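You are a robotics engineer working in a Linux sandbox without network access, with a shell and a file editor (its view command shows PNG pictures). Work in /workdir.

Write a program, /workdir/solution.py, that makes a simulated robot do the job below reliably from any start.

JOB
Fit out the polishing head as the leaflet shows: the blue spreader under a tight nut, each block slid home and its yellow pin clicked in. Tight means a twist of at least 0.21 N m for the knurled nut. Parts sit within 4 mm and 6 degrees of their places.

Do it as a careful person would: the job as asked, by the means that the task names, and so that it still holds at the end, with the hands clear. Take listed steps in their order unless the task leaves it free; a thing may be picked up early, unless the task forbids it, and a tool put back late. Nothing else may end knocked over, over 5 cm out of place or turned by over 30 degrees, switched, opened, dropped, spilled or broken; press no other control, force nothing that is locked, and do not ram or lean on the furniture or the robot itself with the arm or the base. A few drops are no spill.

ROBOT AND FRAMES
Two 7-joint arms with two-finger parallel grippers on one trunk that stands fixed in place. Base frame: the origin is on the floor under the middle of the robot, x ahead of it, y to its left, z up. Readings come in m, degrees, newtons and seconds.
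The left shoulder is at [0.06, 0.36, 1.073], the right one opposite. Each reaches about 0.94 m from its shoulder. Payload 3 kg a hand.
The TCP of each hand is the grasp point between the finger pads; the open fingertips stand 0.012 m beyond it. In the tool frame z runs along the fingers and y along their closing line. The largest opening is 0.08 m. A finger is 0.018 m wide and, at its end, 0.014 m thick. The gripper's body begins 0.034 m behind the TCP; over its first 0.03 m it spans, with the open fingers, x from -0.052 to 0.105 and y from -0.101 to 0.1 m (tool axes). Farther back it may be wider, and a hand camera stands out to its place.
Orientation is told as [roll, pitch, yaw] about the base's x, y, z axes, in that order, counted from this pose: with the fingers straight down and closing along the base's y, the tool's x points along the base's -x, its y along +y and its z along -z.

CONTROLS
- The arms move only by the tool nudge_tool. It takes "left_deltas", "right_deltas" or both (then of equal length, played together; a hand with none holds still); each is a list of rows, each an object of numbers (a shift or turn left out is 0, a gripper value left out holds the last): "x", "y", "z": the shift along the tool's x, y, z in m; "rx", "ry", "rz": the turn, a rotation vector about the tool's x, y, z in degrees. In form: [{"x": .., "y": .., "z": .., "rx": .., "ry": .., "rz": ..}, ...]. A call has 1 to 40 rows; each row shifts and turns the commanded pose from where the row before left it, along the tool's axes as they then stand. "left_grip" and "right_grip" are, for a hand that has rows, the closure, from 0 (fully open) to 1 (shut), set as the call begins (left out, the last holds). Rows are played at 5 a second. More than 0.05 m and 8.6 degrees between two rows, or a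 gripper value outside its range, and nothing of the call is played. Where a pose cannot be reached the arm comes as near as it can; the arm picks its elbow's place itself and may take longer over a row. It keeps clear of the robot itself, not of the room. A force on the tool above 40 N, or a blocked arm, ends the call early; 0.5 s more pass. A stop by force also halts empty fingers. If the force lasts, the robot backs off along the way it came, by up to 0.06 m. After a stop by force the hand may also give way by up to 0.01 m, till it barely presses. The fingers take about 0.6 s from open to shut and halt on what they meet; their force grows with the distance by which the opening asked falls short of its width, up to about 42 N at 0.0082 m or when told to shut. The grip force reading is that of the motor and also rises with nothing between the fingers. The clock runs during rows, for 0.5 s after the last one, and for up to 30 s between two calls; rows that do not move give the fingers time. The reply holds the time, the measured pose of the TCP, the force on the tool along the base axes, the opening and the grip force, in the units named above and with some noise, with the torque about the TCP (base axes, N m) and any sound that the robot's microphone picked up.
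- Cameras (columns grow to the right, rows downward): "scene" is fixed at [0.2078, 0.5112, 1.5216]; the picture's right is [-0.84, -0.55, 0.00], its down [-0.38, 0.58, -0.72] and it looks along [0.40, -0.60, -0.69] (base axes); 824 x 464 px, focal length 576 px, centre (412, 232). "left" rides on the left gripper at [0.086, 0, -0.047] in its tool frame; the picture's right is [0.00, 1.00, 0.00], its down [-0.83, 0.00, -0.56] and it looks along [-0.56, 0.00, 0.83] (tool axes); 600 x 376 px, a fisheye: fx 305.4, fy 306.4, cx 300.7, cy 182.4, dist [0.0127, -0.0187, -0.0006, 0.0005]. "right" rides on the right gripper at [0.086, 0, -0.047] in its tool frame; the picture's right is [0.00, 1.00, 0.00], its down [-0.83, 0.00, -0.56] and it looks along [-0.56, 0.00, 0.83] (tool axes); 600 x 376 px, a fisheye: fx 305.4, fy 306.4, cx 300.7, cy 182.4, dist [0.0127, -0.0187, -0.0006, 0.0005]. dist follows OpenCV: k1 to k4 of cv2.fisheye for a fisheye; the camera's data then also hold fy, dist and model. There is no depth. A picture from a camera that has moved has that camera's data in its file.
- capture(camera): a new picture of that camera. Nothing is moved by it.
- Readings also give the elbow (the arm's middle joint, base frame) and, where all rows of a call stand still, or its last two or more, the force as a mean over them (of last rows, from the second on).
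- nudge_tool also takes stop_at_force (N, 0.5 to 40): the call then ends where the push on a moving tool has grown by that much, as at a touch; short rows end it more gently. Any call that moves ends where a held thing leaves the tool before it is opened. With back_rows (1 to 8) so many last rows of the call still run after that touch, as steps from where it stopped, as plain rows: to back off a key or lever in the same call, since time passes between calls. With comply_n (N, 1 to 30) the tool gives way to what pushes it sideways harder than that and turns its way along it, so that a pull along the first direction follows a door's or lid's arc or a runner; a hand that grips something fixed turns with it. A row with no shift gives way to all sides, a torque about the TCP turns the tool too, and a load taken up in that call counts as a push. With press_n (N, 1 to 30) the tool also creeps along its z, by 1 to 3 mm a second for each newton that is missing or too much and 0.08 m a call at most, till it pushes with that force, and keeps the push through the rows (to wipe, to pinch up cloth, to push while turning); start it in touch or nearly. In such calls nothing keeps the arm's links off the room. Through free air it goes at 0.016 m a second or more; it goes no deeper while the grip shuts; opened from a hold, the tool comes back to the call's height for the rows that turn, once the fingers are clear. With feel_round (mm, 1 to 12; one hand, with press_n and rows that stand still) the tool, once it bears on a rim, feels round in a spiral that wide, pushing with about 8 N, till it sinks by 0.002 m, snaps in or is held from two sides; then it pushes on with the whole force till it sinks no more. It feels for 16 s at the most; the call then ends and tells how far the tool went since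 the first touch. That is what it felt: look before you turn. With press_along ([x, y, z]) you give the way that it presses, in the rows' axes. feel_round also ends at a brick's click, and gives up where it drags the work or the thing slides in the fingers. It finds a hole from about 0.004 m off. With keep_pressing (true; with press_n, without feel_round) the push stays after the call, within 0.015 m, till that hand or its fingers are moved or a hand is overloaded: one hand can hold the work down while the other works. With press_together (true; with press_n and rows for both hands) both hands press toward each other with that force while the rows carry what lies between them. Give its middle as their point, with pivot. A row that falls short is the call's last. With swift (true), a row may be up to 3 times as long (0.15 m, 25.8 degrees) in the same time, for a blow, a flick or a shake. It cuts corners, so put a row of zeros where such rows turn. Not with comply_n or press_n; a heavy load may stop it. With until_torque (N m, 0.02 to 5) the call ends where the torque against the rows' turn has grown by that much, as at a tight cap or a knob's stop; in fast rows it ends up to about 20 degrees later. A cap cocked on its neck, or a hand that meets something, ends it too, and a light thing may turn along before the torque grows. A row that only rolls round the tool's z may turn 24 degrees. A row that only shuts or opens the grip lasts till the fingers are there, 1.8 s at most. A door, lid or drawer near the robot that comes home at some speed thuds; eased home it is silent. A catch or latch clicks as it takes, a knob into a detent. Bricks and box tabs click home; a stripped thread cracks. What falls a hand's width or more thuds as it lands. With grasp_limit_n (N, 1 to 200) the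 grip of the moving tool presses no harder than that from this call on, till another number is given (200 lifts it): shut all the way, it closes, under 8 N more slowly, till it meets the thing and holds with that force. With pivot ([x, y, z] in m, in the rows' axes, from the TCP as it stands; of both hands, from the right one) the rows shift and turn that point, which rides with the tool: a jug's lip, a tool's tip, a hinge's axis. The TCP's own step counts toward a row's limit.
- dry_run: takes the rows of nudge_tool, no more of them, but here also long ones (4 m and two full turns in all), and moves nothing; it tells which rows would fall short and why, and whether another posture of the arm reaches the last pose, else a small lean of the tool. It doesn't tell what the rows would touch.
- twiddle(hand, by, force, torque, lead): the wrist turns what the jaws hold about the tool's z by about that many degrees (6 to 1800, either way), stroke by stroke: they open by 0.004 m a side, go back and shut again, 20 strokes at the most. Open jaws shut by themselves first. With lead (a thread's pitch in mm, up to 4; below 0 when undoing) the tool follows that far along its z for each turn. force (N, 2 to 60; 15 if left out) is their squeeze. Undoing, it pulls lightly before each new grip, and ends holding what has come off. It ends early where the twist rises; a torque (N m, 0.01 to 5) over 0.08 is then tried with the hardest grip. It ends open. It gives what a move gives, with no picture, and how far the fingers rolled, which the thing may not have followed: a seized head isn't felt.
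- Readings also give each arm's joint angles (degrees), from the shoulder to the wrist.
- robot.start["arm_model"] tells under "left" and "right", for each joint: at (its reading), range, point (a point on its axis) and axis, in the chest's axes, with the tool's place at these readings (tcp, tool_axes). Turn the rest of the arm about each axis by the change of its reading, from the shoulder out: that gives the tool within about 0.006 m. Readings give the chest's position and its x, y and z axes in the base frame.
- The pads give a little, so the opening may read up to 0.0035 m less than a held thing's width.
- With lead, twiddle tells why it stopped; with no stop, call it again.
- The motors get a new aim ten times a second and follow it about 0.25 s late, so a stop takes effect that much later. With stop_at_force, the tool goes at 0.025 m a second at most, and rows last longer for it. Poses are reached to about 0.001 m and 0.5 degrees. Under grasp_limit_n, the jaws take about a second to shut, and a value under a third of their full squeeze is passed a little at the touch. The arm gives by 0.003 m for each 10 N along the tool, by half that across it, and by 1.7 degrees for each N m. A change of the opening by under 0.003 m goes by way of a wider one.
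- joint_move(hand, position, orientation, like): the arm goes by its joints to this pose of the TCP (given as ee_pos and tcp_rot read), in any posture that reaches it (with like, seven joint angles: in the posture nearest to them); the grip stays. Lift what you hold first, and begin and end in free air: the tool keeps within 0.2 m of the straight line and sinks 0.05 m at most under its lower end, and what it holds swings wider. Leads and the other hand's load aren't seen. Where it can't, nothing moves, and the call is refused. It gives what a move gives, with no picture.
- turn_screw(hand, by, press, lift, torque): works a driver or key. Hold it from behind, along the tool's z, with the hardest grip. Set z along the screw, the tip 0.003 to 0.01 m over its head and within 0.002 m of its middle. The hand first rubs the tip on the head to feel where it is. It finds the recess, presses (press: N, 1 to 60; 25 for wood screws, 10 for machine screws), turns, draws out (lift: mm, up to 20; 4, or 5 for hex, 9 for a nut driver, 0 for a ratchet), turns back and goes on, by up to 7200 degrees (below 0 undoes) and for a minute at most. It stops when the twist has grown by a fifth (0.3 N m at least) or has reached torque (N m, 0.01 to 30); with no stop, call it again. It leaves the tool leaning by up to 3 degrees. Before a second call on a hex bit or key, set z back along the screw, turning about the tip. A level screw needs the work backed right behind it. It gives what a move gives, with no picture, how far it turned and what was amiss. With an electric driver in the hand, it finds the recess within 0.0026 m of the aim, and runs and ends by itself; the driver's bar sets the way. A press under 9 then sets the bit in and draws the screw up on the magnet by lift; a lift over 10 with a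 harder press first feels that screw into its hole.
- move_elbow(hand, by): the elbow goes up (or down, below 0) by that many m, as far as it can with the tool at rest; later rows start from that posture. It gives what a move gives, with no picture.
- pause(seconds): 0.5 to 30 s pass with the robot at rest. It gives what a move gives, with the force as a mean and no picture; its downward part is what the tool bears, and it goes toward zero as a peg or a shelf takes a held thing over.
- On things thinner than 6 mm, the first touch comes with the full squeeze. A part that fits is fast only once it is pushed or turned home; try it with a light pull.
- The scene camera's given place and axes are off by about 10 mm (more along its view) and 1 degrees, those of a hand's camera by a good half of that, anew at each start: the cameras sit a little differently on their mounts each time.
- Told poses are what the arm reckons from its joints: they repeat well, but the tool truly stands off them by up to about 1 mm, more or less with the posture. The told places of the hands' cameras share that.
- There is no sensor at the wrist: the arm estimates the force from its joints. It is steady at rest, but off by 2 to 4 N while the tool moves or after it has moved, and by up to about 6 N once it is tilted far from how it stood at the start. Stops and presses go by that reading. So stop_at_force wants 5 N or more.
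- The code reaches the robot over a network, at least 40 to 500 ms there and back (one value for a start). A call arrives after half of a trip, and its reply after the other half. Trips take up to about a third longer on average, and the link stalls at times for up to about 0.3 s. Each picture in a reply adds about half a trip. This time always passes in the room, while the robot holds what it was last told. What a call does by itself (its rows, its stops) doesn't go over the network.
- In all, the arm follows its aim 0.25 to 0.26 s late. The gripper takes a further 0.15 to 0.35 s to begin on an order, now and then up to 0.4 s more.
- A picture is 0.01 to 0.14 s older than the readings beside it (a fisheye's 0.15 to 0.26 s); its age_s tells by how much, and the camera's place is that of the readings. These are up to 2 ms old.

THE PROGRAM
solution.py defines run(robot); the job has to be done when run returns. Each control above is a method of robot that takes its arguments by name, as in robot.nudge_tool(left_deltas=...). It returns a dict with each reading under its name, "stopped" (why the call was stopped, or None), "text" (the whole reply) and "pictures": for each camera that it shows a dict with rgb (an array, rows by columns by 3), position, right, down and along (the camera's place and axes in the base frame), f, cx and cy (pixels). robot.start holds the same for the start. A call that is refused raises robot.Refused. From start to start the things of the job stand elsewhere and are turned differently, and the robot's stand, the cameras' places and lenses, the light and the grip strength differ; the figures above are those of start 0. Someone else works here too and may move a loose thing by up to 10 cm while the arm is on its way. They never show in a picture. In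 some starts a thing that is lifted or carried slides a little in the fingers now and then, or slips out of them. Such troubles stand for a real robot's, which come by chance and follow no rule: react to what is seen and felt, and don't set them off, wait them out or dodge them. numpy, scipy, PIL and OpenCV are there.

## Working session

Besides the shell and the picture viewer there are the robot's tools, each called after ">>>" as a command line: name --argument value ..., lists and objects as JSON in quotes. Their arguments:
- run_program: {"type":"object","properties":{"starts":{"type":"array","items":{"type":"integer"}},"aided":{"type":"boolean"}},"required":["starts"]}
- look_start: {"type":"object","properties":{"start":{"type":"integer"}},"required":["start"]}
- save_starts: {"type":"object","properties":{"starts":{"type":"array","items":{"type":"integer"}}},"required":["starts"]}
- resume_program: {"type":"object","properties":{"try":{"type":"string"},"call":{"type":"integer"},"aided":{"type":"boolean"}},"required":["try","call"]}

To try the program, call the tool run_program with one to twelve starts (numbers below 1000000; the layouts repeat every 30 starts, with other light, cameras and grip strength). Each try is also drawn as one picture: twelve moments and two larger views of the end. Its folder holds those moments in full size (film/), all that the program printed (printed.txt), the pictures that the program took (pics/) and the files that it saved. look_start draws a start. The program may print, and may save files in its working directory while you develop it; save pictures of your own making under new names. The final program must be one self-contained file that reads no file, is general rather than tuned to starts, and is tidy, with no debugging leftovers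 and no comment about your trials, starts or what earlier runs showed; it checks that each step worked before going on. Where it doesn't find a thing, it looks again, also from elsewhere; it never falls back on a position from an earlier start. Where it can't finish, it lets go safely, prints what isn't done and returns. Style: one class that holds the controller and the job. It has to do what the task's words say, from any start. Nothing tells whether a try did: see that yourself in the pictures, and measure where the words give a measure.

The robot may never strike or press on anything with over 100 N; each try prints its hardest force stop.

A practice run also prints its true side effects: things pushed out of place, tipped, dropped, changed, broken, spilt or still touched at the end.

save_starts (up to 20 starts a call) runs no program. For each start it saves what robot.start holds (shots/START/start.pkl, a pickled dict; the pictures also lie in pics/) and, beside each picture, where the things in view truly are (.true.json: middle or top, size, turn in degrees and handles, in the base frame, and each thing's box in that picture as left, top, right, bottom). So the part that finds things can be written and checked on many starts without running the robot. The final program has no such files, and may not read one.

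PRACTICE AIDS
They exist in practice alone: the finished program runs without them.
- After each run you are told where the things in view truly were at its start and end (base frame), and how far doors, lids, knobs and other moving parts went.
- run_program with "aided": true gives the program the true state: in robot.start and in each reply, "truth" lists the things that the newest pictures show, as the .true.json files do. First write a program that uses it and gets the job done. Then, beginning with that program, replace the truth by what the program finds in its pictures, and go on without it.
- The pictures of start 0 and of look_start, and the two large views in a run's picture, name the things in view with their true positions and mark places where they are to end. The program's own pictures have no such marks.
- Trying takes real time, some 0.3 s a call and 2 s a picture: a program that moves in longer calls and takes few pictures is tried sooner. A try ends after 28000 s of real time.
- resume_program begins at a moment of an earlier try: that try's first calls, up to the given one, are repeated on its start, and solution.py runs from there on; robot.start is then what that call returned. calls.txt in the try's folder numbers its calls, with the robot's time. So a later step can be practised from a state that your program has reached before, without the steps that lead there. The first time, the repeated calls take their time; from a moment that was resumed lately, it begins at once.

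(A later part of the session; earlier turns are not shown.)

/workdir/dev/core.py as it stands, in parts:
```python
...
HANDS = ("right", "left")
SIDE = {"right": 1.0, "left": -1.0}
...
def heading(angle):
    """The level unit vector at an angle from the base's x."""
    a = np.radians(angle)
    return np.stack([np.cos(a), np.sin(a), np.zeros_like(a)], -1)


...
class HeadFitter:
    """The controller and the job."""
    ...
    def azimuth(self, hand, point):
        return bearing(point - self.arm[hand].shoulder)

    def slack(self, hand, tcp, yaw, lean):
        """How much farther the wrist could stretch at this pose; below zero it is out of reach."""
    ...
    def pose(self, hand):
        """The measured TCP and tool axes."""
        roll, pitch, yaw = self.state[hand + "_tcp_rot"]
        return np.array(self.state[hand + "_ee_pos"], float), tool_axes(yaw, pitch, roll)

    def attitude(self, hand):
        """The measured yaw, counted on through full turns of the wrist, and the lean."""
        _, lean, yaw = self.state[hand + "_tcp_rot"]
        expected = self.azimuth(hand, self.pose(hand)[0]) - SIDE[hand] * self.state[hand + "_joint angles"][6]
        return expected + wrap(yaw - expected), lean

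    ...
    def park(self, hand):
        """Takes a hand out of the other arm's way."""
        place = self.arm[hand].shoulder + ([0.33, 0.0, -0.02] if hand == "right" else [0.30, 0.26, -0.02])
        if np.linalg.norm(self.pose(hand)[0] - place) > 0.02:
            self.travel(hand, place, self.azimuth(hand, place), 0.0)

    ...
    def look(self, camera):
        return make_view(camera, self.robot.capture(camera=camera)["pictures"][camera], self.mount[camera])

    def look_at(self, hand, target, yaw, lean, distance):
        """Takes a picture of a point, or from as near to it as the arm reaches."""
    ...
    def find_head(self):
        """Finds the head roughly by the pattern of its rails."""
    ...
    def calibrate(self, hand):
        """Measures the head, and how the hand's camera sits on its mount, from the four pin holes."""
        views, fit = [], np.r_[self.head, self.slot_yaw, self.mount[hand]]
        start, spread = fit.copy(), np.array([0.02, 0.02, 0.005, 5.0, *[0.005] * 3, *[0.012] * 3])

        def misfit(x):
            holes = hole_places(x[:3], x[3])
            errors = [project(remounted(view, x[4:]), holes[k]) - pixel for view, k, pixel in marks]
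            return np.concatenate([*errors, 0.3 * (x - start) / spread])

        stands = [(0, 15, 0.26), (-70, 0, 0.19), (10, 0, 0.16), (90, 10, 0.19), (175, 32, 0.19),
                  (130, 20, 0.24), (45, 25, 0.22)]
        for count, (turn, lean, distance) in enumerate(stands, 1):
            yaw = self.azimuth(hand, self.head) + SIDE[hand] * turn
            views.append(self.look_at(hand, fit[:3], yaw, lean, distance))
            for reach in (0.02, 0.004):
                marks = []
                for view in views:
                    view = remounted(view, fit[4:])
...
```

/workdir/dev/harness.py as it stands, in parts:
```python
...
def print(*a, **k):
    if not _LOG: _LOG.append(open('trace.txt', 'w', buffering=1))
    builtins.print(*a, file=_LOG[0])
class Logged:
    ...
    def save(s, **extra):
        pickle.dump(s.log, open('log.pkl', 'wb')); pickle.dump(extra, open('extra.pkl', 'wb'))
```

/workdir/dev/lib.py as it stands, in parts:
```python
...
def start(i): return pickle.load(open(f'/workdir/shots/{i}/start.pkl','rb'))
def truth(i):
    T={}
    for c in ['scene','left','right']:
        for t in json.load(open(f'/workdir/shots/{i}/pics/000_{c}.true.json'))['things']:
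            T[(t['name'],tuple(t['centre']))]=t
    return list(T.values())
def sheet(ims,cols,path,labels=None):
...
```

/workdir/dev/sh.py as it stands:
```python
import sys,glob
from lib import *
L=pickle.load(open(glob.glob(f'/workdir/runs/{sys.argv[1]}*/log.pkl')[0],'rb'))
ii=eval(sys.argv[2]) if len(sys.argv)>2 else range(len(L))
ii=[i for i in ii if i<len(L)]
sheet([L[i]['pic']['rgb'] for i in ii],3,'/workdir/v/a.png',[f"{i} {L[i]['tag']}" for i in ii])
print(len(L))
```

View /workdir/start0/pics/000_scene.png

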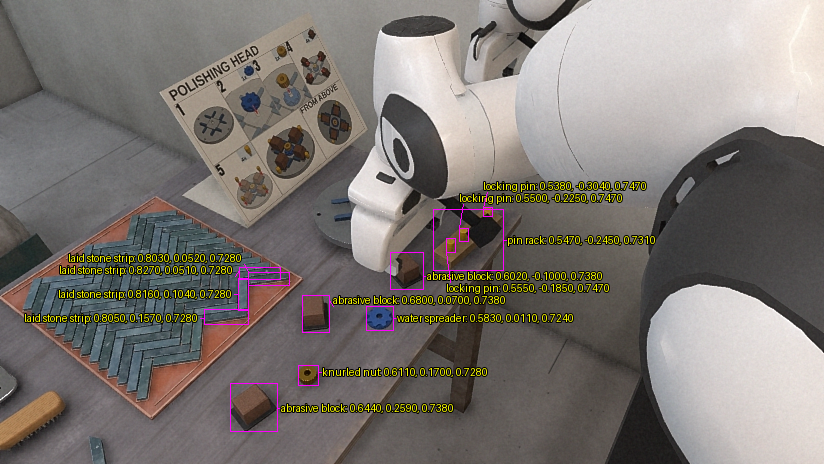

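```bash
cd /workdir/dev; python sh.py 008_start13; cat ../runs/008_start13/trace.txt | cut -c1-260; python -c "
from lib import *
for t in truth(13): print(t)
"
```

```text
16
  [1] nudge l {deltas: 15} t3.7 [0.3597, 0.6203, 1.0524] [-0.2, -0.1, 41.0] F[-0.3, -1.8, 1.2] w0.08 q[-23, -26, -17, 147, -9, 58, 7] e[-0.02, 0.35, 1.39]  
  [2] nudge r {deltas: 9} t6.1 [0.5002, -0.1496, 1.0399] [0.0, 14.9, 0.2] F[1.2, -1.8, 0.2] w0.08 q[15, 0, 9, 122, 6, 73, 21] e[0.13, -0.33, 1.39]  
  [3] pic#0 right
coarse [ 0.784 -0.024  0.764] 42.0
  [4] nudge r {deltas: 9} t8.6 [0.6962, -0.0661, 0.9467] [0.1, 15.1, 24.7] F[0.2, -1.3, -1.2] w0.08 q[19, 46, 10, 66, -6, 83, 3] e[0.32, -0.26, 1.24]  
  [5] pic#1 right
  [6] nudge r {deltas: 15} t12.3 [0.7525, -0.0325, 0.8749] [0.0, 0.2, -45.1] F[-0.8, -0.6, 0.5] w0.08 q[27, 53, -3, 66, 3, 61, 69] e[0.33, -0.23, 1.2]  
  [7] pic#2 right
  [8] nudge r {deltas: 16} t16.2 [0.7554, -0.0444, 0.8502] [-0.3, 0.2, 34.8] F[1.1, -1.2, -0.9] w0.08 q[18, 55, 10, 67, -10, 59, -6] e[0.35, -0.25, 1.19]  
  [9] pic#3 right
  [10] nudge r {deltas: 15} t20.0 [0.7438, -0.0351, 0.8816] [-0.1, 10.1, 115.0] F[0.6, -0.9, 0.1] w0.08 q[16, 52, 18, 69, -27, 64, -75] e[0.34, -0.25, 1.2]  
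  [11] pic#4 right
  [12] nudge r {deltas: 16} t24.0 [0.7439, -0.0431, 0.8675] [-0.1, 32.0, -160.1] F[-1.6, -0.3, 0.9] w0.08 q[2, 46, 23, 96, -58, 15, -133] e[0.34, -0.32, 1.24]  
  [13] pic#5 right
right calibrated 5 20 20 [ 7.947e-01 -2.470e-02  7.635e-01  4.516e+01] [ -3.7   2.3 -13.1] [-0.11  0.43 -0.56] 0.12
  [14] nudge r {deltas: 33} t31.4 [0.6642, -0.067, 0.9806] [0.2, 22.1, 0.0] F[0.5, -1.7, -0.8] w0.08 q[20, 41, 4, 69, 6, 90, 23] e[0.31, -0.26, 1.26]  
  [15] pic#6 right
  [16] nudge r {deltas: 33} t38.7 [0.7376, 0.0847, 0.9338] [0.1, 32.0, -169.8] F[0.0, -0.7, -0.2] w0.08 q[18, 47, 21, 80, -51, 33, -123] e[0.32, -0.24, 1.23]  
  [17] pic#7 right
  [18] nudge r {deltas: 33} t45.9 [0.3886, -0.3588, 1.0523] [-0.1, 0.0, -0.2] F[2.1, -0.7, 1.2] w0.08 q[-5, -39, 5, 158, 3, 62, -2] e[-0.08, -0.34, 1.37]  
  [19] nudge l {deltas: 21} t50.7 [0.6821, 0.0343, 0.945] [-0.1, 15.2, -27.7] F[0.9, 0.1, 0.7] w0.08 q[20, 46, 13, 66, -9, 84, 4] e[0.32, 0.25, 1.23]  
  [20] pic#8 left
  [21] nudge l {deltas: 15} t54.6 [0.7315, 0.0022, 0.8816] [-0.1, -0.2, 42.5] F[0.3, -0.1, 0.5] w0.08 q[28, 51, 0, 68, 0, 60, 71] e[0.32, 0.22, 1.21]  
  [22] pic#9 left
  [23] nudge l {deltas: 16} t58.5 [0.7365, 0.0044, 0.854] [-0.2, 0.2, -37.8] F[1.0, -0.4, 1.1] w0.08 q[19, 55, 13, 66, -12, 60, -5] e[0.34, 0.24, 1.19]  
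  [24] pic#10 left
  [25] nudge l {deltas: 15} t62.3 [0.7275, -0.0027, 0.8821] [0.0, 10.3, -117.6] F[0.2, 0.7, -0.4] w0.08 q[18, 54, 20, 67, -29, 65, -74] e[0.34, 0.24, 1.2]  
  [26] pic#11 left
  [27] nudge l {deltas: 16} t66.3 [0.7436, -0.0028, 0.8675] [0.2, 32.1, 157.7] F[0.3, -1.1, -0.5] w0.08 q[4, 49, 25, 90, -58, 18, -134] e[0.34, 0.3, 1.22]  
  [28] pic#12 left
left calibrated 5 20 20 [ 7.94100e-01 -2.45000e-02  7.63500e-01  4.49973e+01] [-4.   4.3  1.6] [-0.26  0.45 -0.08] 0.11
  [29] nudge l {deltas: 33} t73.7 [0.7099, 0.2549, 0.9804] [0.1, 22.1, 0.0] F[0.5, -1.6, 0.8] w0.08 q[7, 40, 2, 71, 2, 91, 8] e[0.32, 0.33, 1.26]  
  [30] pic#13 left
  [31] nudge l {deltas: 10} t76.3 [0.7563, 0.1467, 0.8656] [0.0, 10.0, -30.3] F[1.8, -0.4, 2.0] w0.08 q[14, 53, 6, 67, -7, 71, -10] e[0.35, 0.28, 1.2]  
  [32] pic#14 left
  [33] pic#15 scene
{'name': 'water spreader', 'centre': [0.721, 0.112, 0.724], 'size': [0.046, 0.046, 0.009], 'yaw': -103.0, 'tilt': 0, 'foot_top_z': [0.72, 0.729], 'box': [487, 187, 512, 212]}
{'name': 'abrasive block', 'centre': [0.626, 0.045, 0.738], 'size': [0.056, 0.046, 0.036], 'yaw': -123.0, 'tilt': 0, 'foot_top_z': [0.72, 0.756], 'box': [465, 125, 511, 174]}
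{'name': 'abrasive block', 'centre': [0.607, 0.162, 0.738], 'size': [0.056, 0.046, 0.036], 'yaw': 22.0, 'tilt': 0, 'foot_top_z': [0.72, 0.756], 'box': [529, 118, 564, 166]}
{'name': 'abrasive block', 'centre': [0.6, 0.25, 0.738], 'size': [0.056, 0.046, 0.036], 'yaw': 108.0, 'tilt': 0, 'foot_top_z': [0.72, 0.756], 'box': [560, 122, 595, 163]}
{'name': 'abrasive block', 'centre': [0.743, 0.295, 0.738], 'size': [0.056, 0.046, 0.036], 'yaw': 132.0, 'tilt': 0, 'foot_top_z': [0.72, 0.756], 'box': [547, 192, 576, 228]}
{'name': 'knurled nut', 'centre': [0.682, 0.373, 0.728], 'size': [0.03, 0.03, 0.016], 'yaw': 169.0, 'tilt': 0, 'foot_top_z': [0.72, 0.736], 'box': [587, 175, 599, 191]}
{'name': 'locking pin', 'centre': [0.654, -0.053, 0.747], 'size': [0.016, 0.016, 0.036], 'yaw': -71.0, 'tilt': 0, 'foot_top_z': [0.729, 0.765], 'box': [423, 166, 439, 184]}
{'name': 'locking pin', 'centre': [0.667, -0.091, 0.747], 'size': [0.016, 0.016, 0.036], 'yaw': -71.0, 'tilt': 0, 'foot_top_z': [0.729, 0.765], 'box': [396, 173, 410, 192]}
{'name': 'locking pin', 'centre': [0.68, -0.129, 0.747], 'size': [0.016, 0.016, 0.036], 'yaw': -71.0, 'tilt': 0, 'foot_top_z': [0.729, 0.765], 'box': [368, 181, 381, 200]}
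{'name': 'locking pin', 'centre': [0.693, -0.167, 0.747], 'size': [0.016, 0.016, 0.036], 'yaw': -71.0, 'tilt': 0, 'foot_top_z': [0.729, 0.765], 'box': [339, 189, 352, 208]}
{'name': 'pin rack', 'centre': [0.674, -0.11, 0.731], 'size': [0.17, 0.044, 0.022], 'yaw': -71.0, 'tilt': 0, 'foot_top_z': [0.72, 0.742], 'box': [321, 142, 445, 210]}
```

View /workdir/v/a.png

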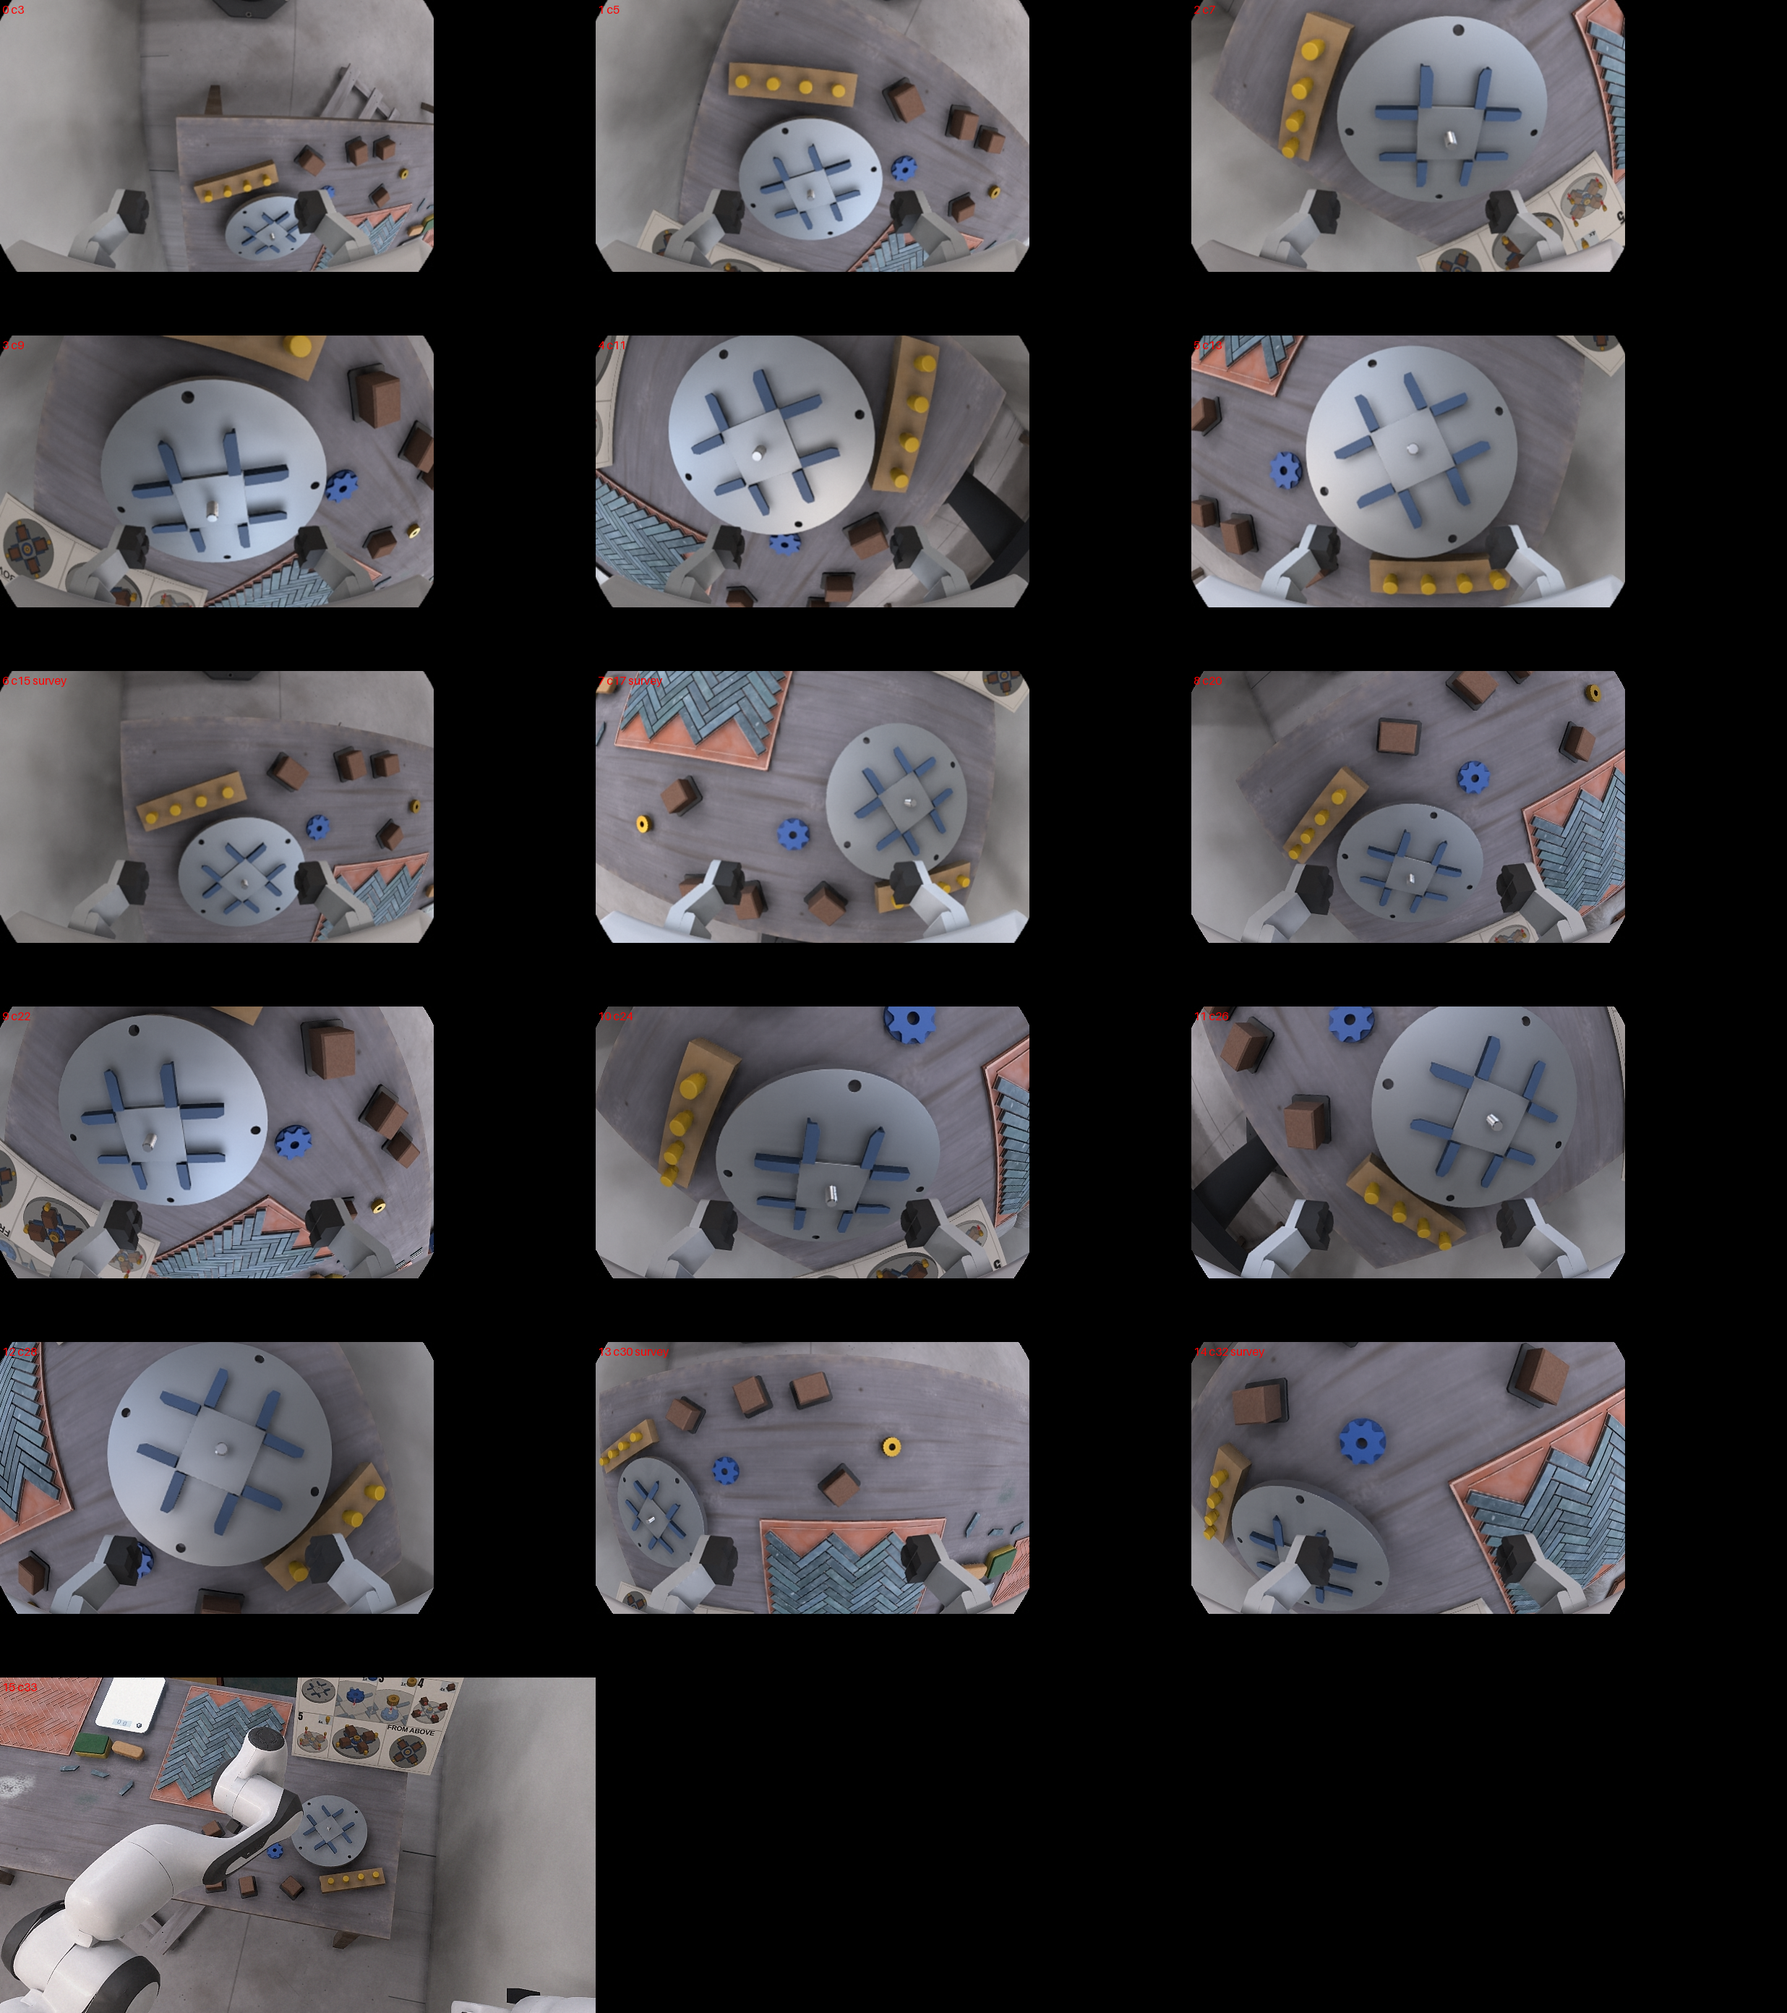

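```bash
cd /workdir/dev; cat > t9.py <<'E'
from core import *
import lib
class R: start=lib.start(13)
f=HeadFitter(R)
print(R.start['arm_model']['right']['range'], f.arm['right'])
for k in ('point','axis','at'): print(k,np.round(R.start['arm_model']['right'][k],4).tolist())
c=np.array([0.7947,-0.0247,0.764])
for name,r,h in (('pin',0.094,0.033),('block',0.097,0.033)):
  for a in (45,-45):
    p=c+r*heading(a)+[0,0,h]
    for hand in HANDS:
        print(name,a,hand,'dir',round(f.azimuth(hand,p)))
        for d in ((-30,-20,-10,0,10,20,30) if name=='pin' else (0,)):
            yaw=a+d+180*SIDE[hand]
            print('   ',d,[round(1000*f.slack(hand,p,yaw,l)) for l in (0,10,15,20,25,30,35,40,45,50)])
for hand in HANDS:
    for l in (0,3,5,8): print(hand,l,[round(1000*f.slack(hand,c+[0,0,z],f.azimuth(hand,c)+SIDE[hand]*180,l)) for z in (0.03,0.04,0.06)])
E
python t9.py; grep -n "q\[" ../runs/008_start15/trace.txt | cut -c1-200
```

```text
[[-164.0, 164.0], [-99.0, 99.0], [-164.0, 164.0], [6.0, 174.0], [-164.0, 164.0], [-33.0, 179.0], [-209.0, 119.0]] namespace(shoulder=array([ 0.06  , -0.36  ,  1.0731]), upper=np.float64(0.3265593207979218), fore=np.float64(0.3927576733814376), length=np.float64(0.20693376), offset=np.float64(0.0879327231966542), roll_range=[-209.0, 119.0])
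point [[0.06, -0.36, 0.0], [0.06, -0.36, 0.0], [0.0385, -0.3641, 0.3152], [0.1177, -0.3417, 0.3209], [0.4574, -0.247, 0.148], [0.4574, -0.247, 0.148], [0.5421, -0.2235, 0.041]]
axis [[0.0, 0.0, 1.0], [-0.1879, 0.9822, 0.0], [-0.0681, -0.013, 0.9976], [-0.2715, 0.9624, -0.006], [0.7569, 0.2097, -0.619], [-0.267, 0.9637, -0.0001], [-0.0007, -0.0003, -1.0]]
at [10.83, -3.98, 4.93, 132.21, 0.43, 51.8, 15.5]
pin 45 right dir 27
    -30 [-92, -60, -46, -33, -22, -12, -5, 1, 4, 6]
    -20 [-92, -59, -45, -32, -21, -11, -4, 2, 5, 6]
    -10 [-92, -60, -45, -33, -21, -12, -4, 1, 5, 6]
    0 [-92, -61, -47, -35, -24, -15, -7, -2, 2, -1000]
    10 [-92, -64, -51, -40, -30, -1000, -1000, -1000, -1000, -1000]
    20 [-1000, -1000, -1000, -1000, -1000, -1000, -1000, -1000, -1000, -1000]
    30 [-1000, -1000, -1000, -1000, -1000, -1000, -1000, -1000, -1000, -1000]
pin 45 left dir -22
    -30 [-58, -32, -20, -10, 0, 8, 15, 20, 25, 28]
    -20 [-58, -36, -26, -17, -9, -2, 4, 9, 13, 16]
    -10 [-58, -40, -32, -25, -19, -14, -9, -6, -3, -1]
    0 [-58, -45, -40, -35, -31, -28, -25, -23, -22, -22]
    10 [-58, -51, -48, -46, -45, -44, -43, -43, -44, -46]
    20 [-58, -57, -57, -58, -59, -61, -63, -65, -68, -72]
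    30 [-58, -63, -66, -70, -74, -78, -83, -88, -93, -99]
pin -45 right dir 19
    -30 [-41, -44, -46, -49, -52, -56, -60, -64, -69, -74]
    -20 [-41, -38, -37, -37, -38, -39, -40, -42, -44, -47]
    -10 [-41, -32, -29, -26, -24, -22, -21, -20, -21, -21]
    0 [-41, -27, -21, -15, -11, -7, -3, -1, 1, 2]
    10 [-41, -22, -13, -6, 1, 7, 12, 16, 19, 21]
    20 [-41, -17, -7, 2, 11, 18, 24, 29, 34, 37]
    30 [-41, -14, -2, 9, 19, 27, 34, 40, 44, 47]
pin -45 left dir -29
    -30 [-1000, -1000, -1000, -1000, -1000, -1000, -1000, -1000, -1000, -1000]
    -20 [-117, -1000, -1000, -1000, -1000, -1000, -1000, -1000, -1000, -1000]
    -10 [-115, -86, -73, -61, -51, -42, -1000, -1000, -1000, -1000]
    0 [-115, -84, -70, -57, -46, -36, -29, -23, -19, -17]
    10 [-115, -82, -68, -55, -44, -34, -26, -21, -17, -16]
    20 [-115, -82, -68, -55, -44, -34, -26, -21, -17, -16]
    30 [-115, -83, -69, -57, -45, -36, -28, -22, -18, -16]
block 45 right dir 27
    0 [-95, -64, -50, -38, -27, -17, -10, -4, -1, -1000]
block 45 left dir -21
    0 [-59, -46, -41, -36, -32, -29, -26, -24, -23, -22]
block -45 right dir 18
    0 [-42, -28, -22, -16, -12, -8, -4, -2, 0, 1]
block -45 left dir -29
    0 [-118, -86, -72, -60, -49, -39, -31, -26, -22, -20]
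right 0 [-4, -3, -2]
right 3 [6, 7, 9]
right 5 [13, 14, 16]
right 8 [22, 23, 25]
left 0 [-25, -25, -23]
left 3 [-15, -14, -13]
left 5 [-9, -8, -6]
left 8 [1, 2, 4]
1:  [1] nudge l {deltas: 15} t3.8 [0.3598, 0.6201, 1.0525] [0.0, 0.1, 40.9] F[0.0, -1.7, 0.2] w0.08 q[-20, -27, -20, 147, -10, 59, 8] e[-0.02, 0.36, 1.39]  
2:  [2] nudge r {deltas: 9} t6.2 [0.4998, -0.1498, 1.04] [0.0, 15.0, -0.1] F[-1.5, -0.7, 0.9] w0.08 q[13, 0, 10, 122, 6, 73, 21] e[0.13, -0.33, 1.39]  
5:  [4] nudge r {deltas: 9} t9.0 [0.4483, -0.0638, 0.9472] [0.2, 15.0, 37.5] F[-1.8, -0.1, -1.6] w0.08 q[20, 8, 18, 126, -2, 61, 2] e[0.17, -0.29, 1.37]  
7:  [6] nudge r {deltas: 15} t12.9 [0.4328, -0.0632, 0.8802] [0.0, -0.4, -32.6] F[-0.6, -0.4, -1.2] w0.08 q[25, 8, 13, 142, -4, 30, 74] e[0.16, -0.29, 1.38]  
9:  [8] nudge r {deltas: 16} t17.1 [0.4485, -0.0708, 0.8556] [0.2, 0.1, 47.3] F[-0.6, 0.4, 1.7] w0.08 q[16, 13, 20, 140, -9, 28, -5] e[0.19, -0.29, 1.36]  
11:  [10] nudge r {deltas: 15} t21.0 [0.4371, -0.0649, 0.881] [0.0, 9.9, 127.5] F[-1.5, -0.7, -0.1] w0.08 q[13, 9, 26, 140, -25, 34, -68] e[0.17, -0.3, 1.37]  
13:  [12] nudge r {deltas: 16} t25.2 [0.423, -0.087, 0.8668] [0.2, 32.2, -147.7] F[-1.1, 0.5, 0.4] w0.08 q[5, 11, 25, 141, -141, 4, -44] e[0.19, -0.32, 1.37]  
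16:  [14] nudge r {deltas: 33} t32.8 [0.3597, -0.0951, 0.9797] [-0.1, 22.2, -0.1] F[-1.4, -0.4, -2.1] w0.08 q[16, -8, 20, 140, 17, 68, 26] e[0.08, -0.32, 1.4]  
18:  [16] nudge r {deltas: 33} t40.3 [0.3865, 0.0342, 0.9335] [0.1, 32.1, -169.9] F[-0.5, 0.6, 0.8] w0.08 q[22, 3, 28, 143, -68, 23, -79] e[0.13, -0.29, 1.38]  
20:  [18] nudge r {deltas: 33} t47.8 [0.3907, -0.36, 1.0524] [0.2, 0.2, 0.0] F[-0.7, -0.2, 0.7] w0.08 q[-8, -39, 8, 157, 6, 62, -5] e[-0.07, -0.33, 1.37]  
21:  [19] nudge l {deltas: 21} t52.7 [0.4478, -0.0781, 0.9462] [0.2, 15.0, -48.2] F[-0.4, -0.9, 0.4] w0.08 q[30, 24, 21, 104, -8, 69, 6] e[0.22, 0.24, 1.33]  
23:  [21] nudge l {deltas: 15} t56.6 [0.4365, -0.072, 0.881] [0.0, 0.1, 21.1] F[-0.1, -2.6, 0.8] w0.08 q[39, 20, 10, 122, -5, 38, 74] e[0.2, 0.23, 1.34]  
25:  [23] nudge l {deltas: 16} t60.7 [0.4474, -0.0826, 0.8544] [0.0, -0.1, -58.5] F[0.7, -1.7, -0.5] w0.08 q[28, 27, 21, 119, -16, 37, 1] e[0.23, 0.24, 1.32]  
27:  [25] nudge l {deltas: 15} t64.7 [0.4365, -0.0846, 0.8816] [0.1, 10.2, -138.5] F[1.5, -1.2, -1.0] w0.08 q[22, 25, 31, 118, -33, 45, -63] e[0.23, 0.25, 1.33]  
29:  [27] nudge l {deltas: 16} t68.9 [0.4053, -0.0398, 0.8689] [0.3, 31.7, 136.7] F[1.1, -1.9, 1.2] w0.08 q[16, 19, 24, 132, -114, 4, -74] e[0.22, 0.28, 1.35]  
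32:  [29] nudge l {deltas: 33} t76.5 [0.36, 0.2055, 0.9795] [0.0, 22.1, 0.1] F[0.4, -3.4, -0.8] w0.08 q[8, -18, 14, 149, 13, 69, 15] e[0.04, 0.34, 1.4]  
34:  [31] nudge l {deltas: 10} t79.4 [0.4164, 0.0931, 0.8649] [0.0, 9.7, -30.2] F[-0.5, -1.0, 1.4] w0.08 q[14, 9, 22, 141, -4, 40, 9] e[0.17, 0.3, 1.37]  
```

```bash
cd /workdir/dev; python -c "
from lib import *
ims=[cv2.resize(start(i)['pictures']['scene']['rgb'],(330,186),interpolation=cv2.INTER_AREA) for i in range(40)]
sheet(ims,5,'/workdir/v/a.png',list(range(40)))
"
```

```text
(no output)
```

View /workdir/v/a.png

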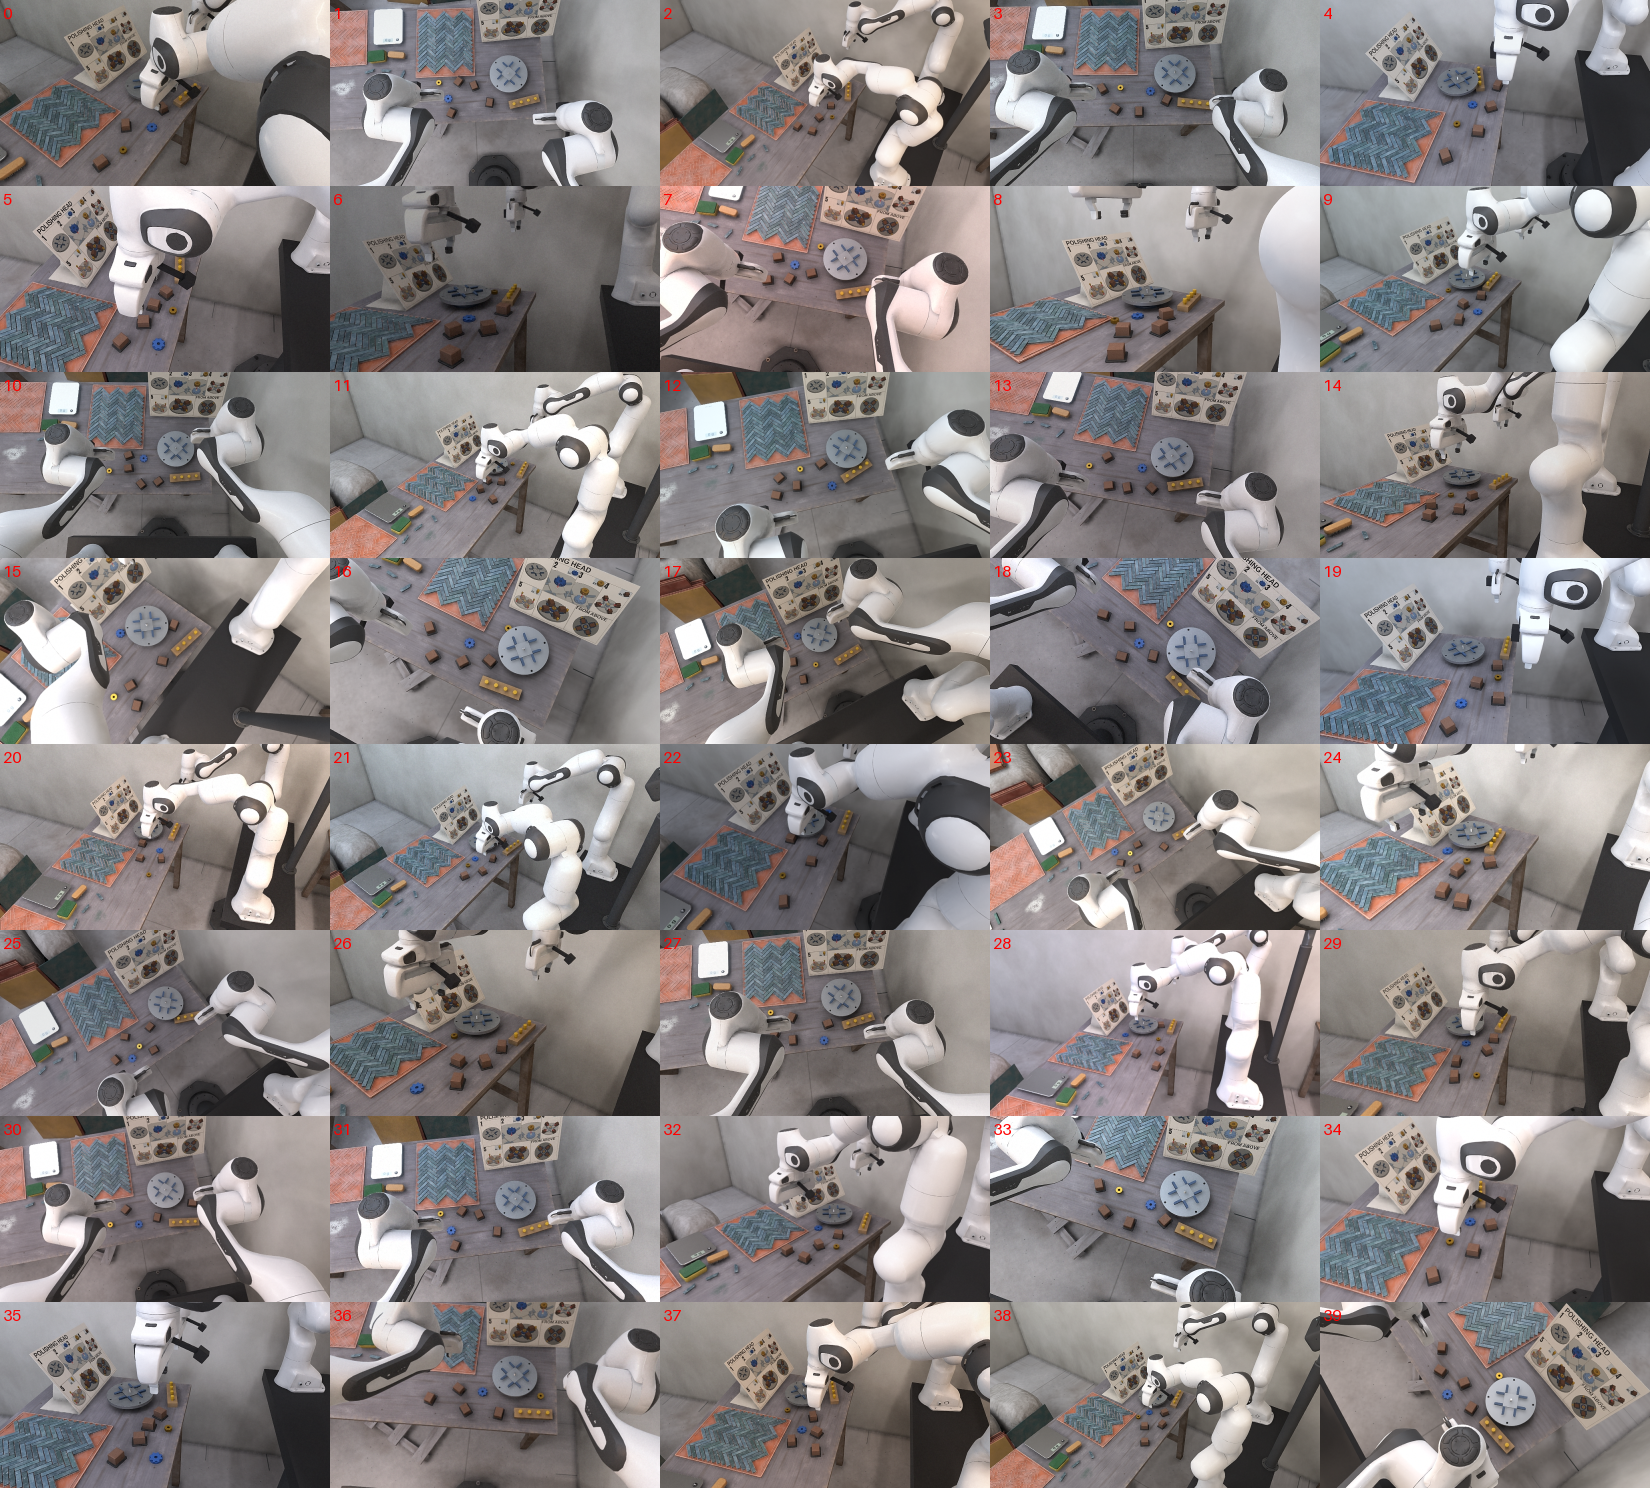

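```bash
cd /workdir/dev; python - <<'E'
s=open('core.py').read()
s=s.replace('''        expected = self.azimuth(hand, self.pose(hand)[0]) - SIDE[hand] * self.state[hand + "_joint angles"][6]
''','''        swing, bend, roll = self.state[hand + "_joint angles"][4:]
        expected = self.azimuth(hand, self.pose(hand)[0]) - SIDE[hand] * (roll + swing * np.cos(np.radians(bend)))
''')
s=s.replace("(175, 32, 0.19)","(170, 12, 0.19)")
open('core.py','w').write(s)
E
cat > exp1.py <<'E'
def run(robot):
    R=Logged(robot); f=HeadFitter(R); out={}
    try:
        f.find_head(); print('coarse',f.head,f.slot_yaw)
        for hand in HANDS:
            c,yaw,views=f.calibrate(hand); out[hand]=(c,yaw)
            if hand=='right': f.head,f.slot_yaw=c,yaw
            R.tag='survey'
            if hand=='right':
                f.look_at(hand,f.head+[-0.10,-0.02,-0.044],0,22,0.34)
                f.look_at(hand,f.head+[0.0,0.12,-0.044],100,10,0.30)
            else:
                f.look_at(hand,f.head+[-0.10,0.28,-0.044],0,22,0.34)
                f.look_at(hand,f.head+[-0.03,0.17,-0.044],-30,10,0.22)
            R.tag=''
        f.park('left')
        f.look('scene')
    except Exception: print(traceback.format_exc()); builtins.print(traceback.format_exc()[-400:])
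    R.save(mount=f.mount,heads=out,start={k:v for k,v in robot.start.items() if k!='pictures'})
E
cat core.py harness.py exp1.py > ../solution.py
python -c "
from lib import *
for i in range(30):
    T=[t for t in truth(i) if t['name'] in ('water spreader','knurled nut','abrasive block','locking pin')]
    print(i,len(T),end='; ')
"
```

```text
0 10; 1 10; 2 10; 3 10; 4 10; 5 10; 6 10; 7 10; 8 10; 9 10; 10 10; 11 10; 12 10; 13 10; 14 10; 15 10; 16 10; 17 10; 18 10; 19 10; 20 10; 21 10; 22 10; 23 10; 24 10; 25 10; 26 10; 27 10; 28 10; 29 10; 
```

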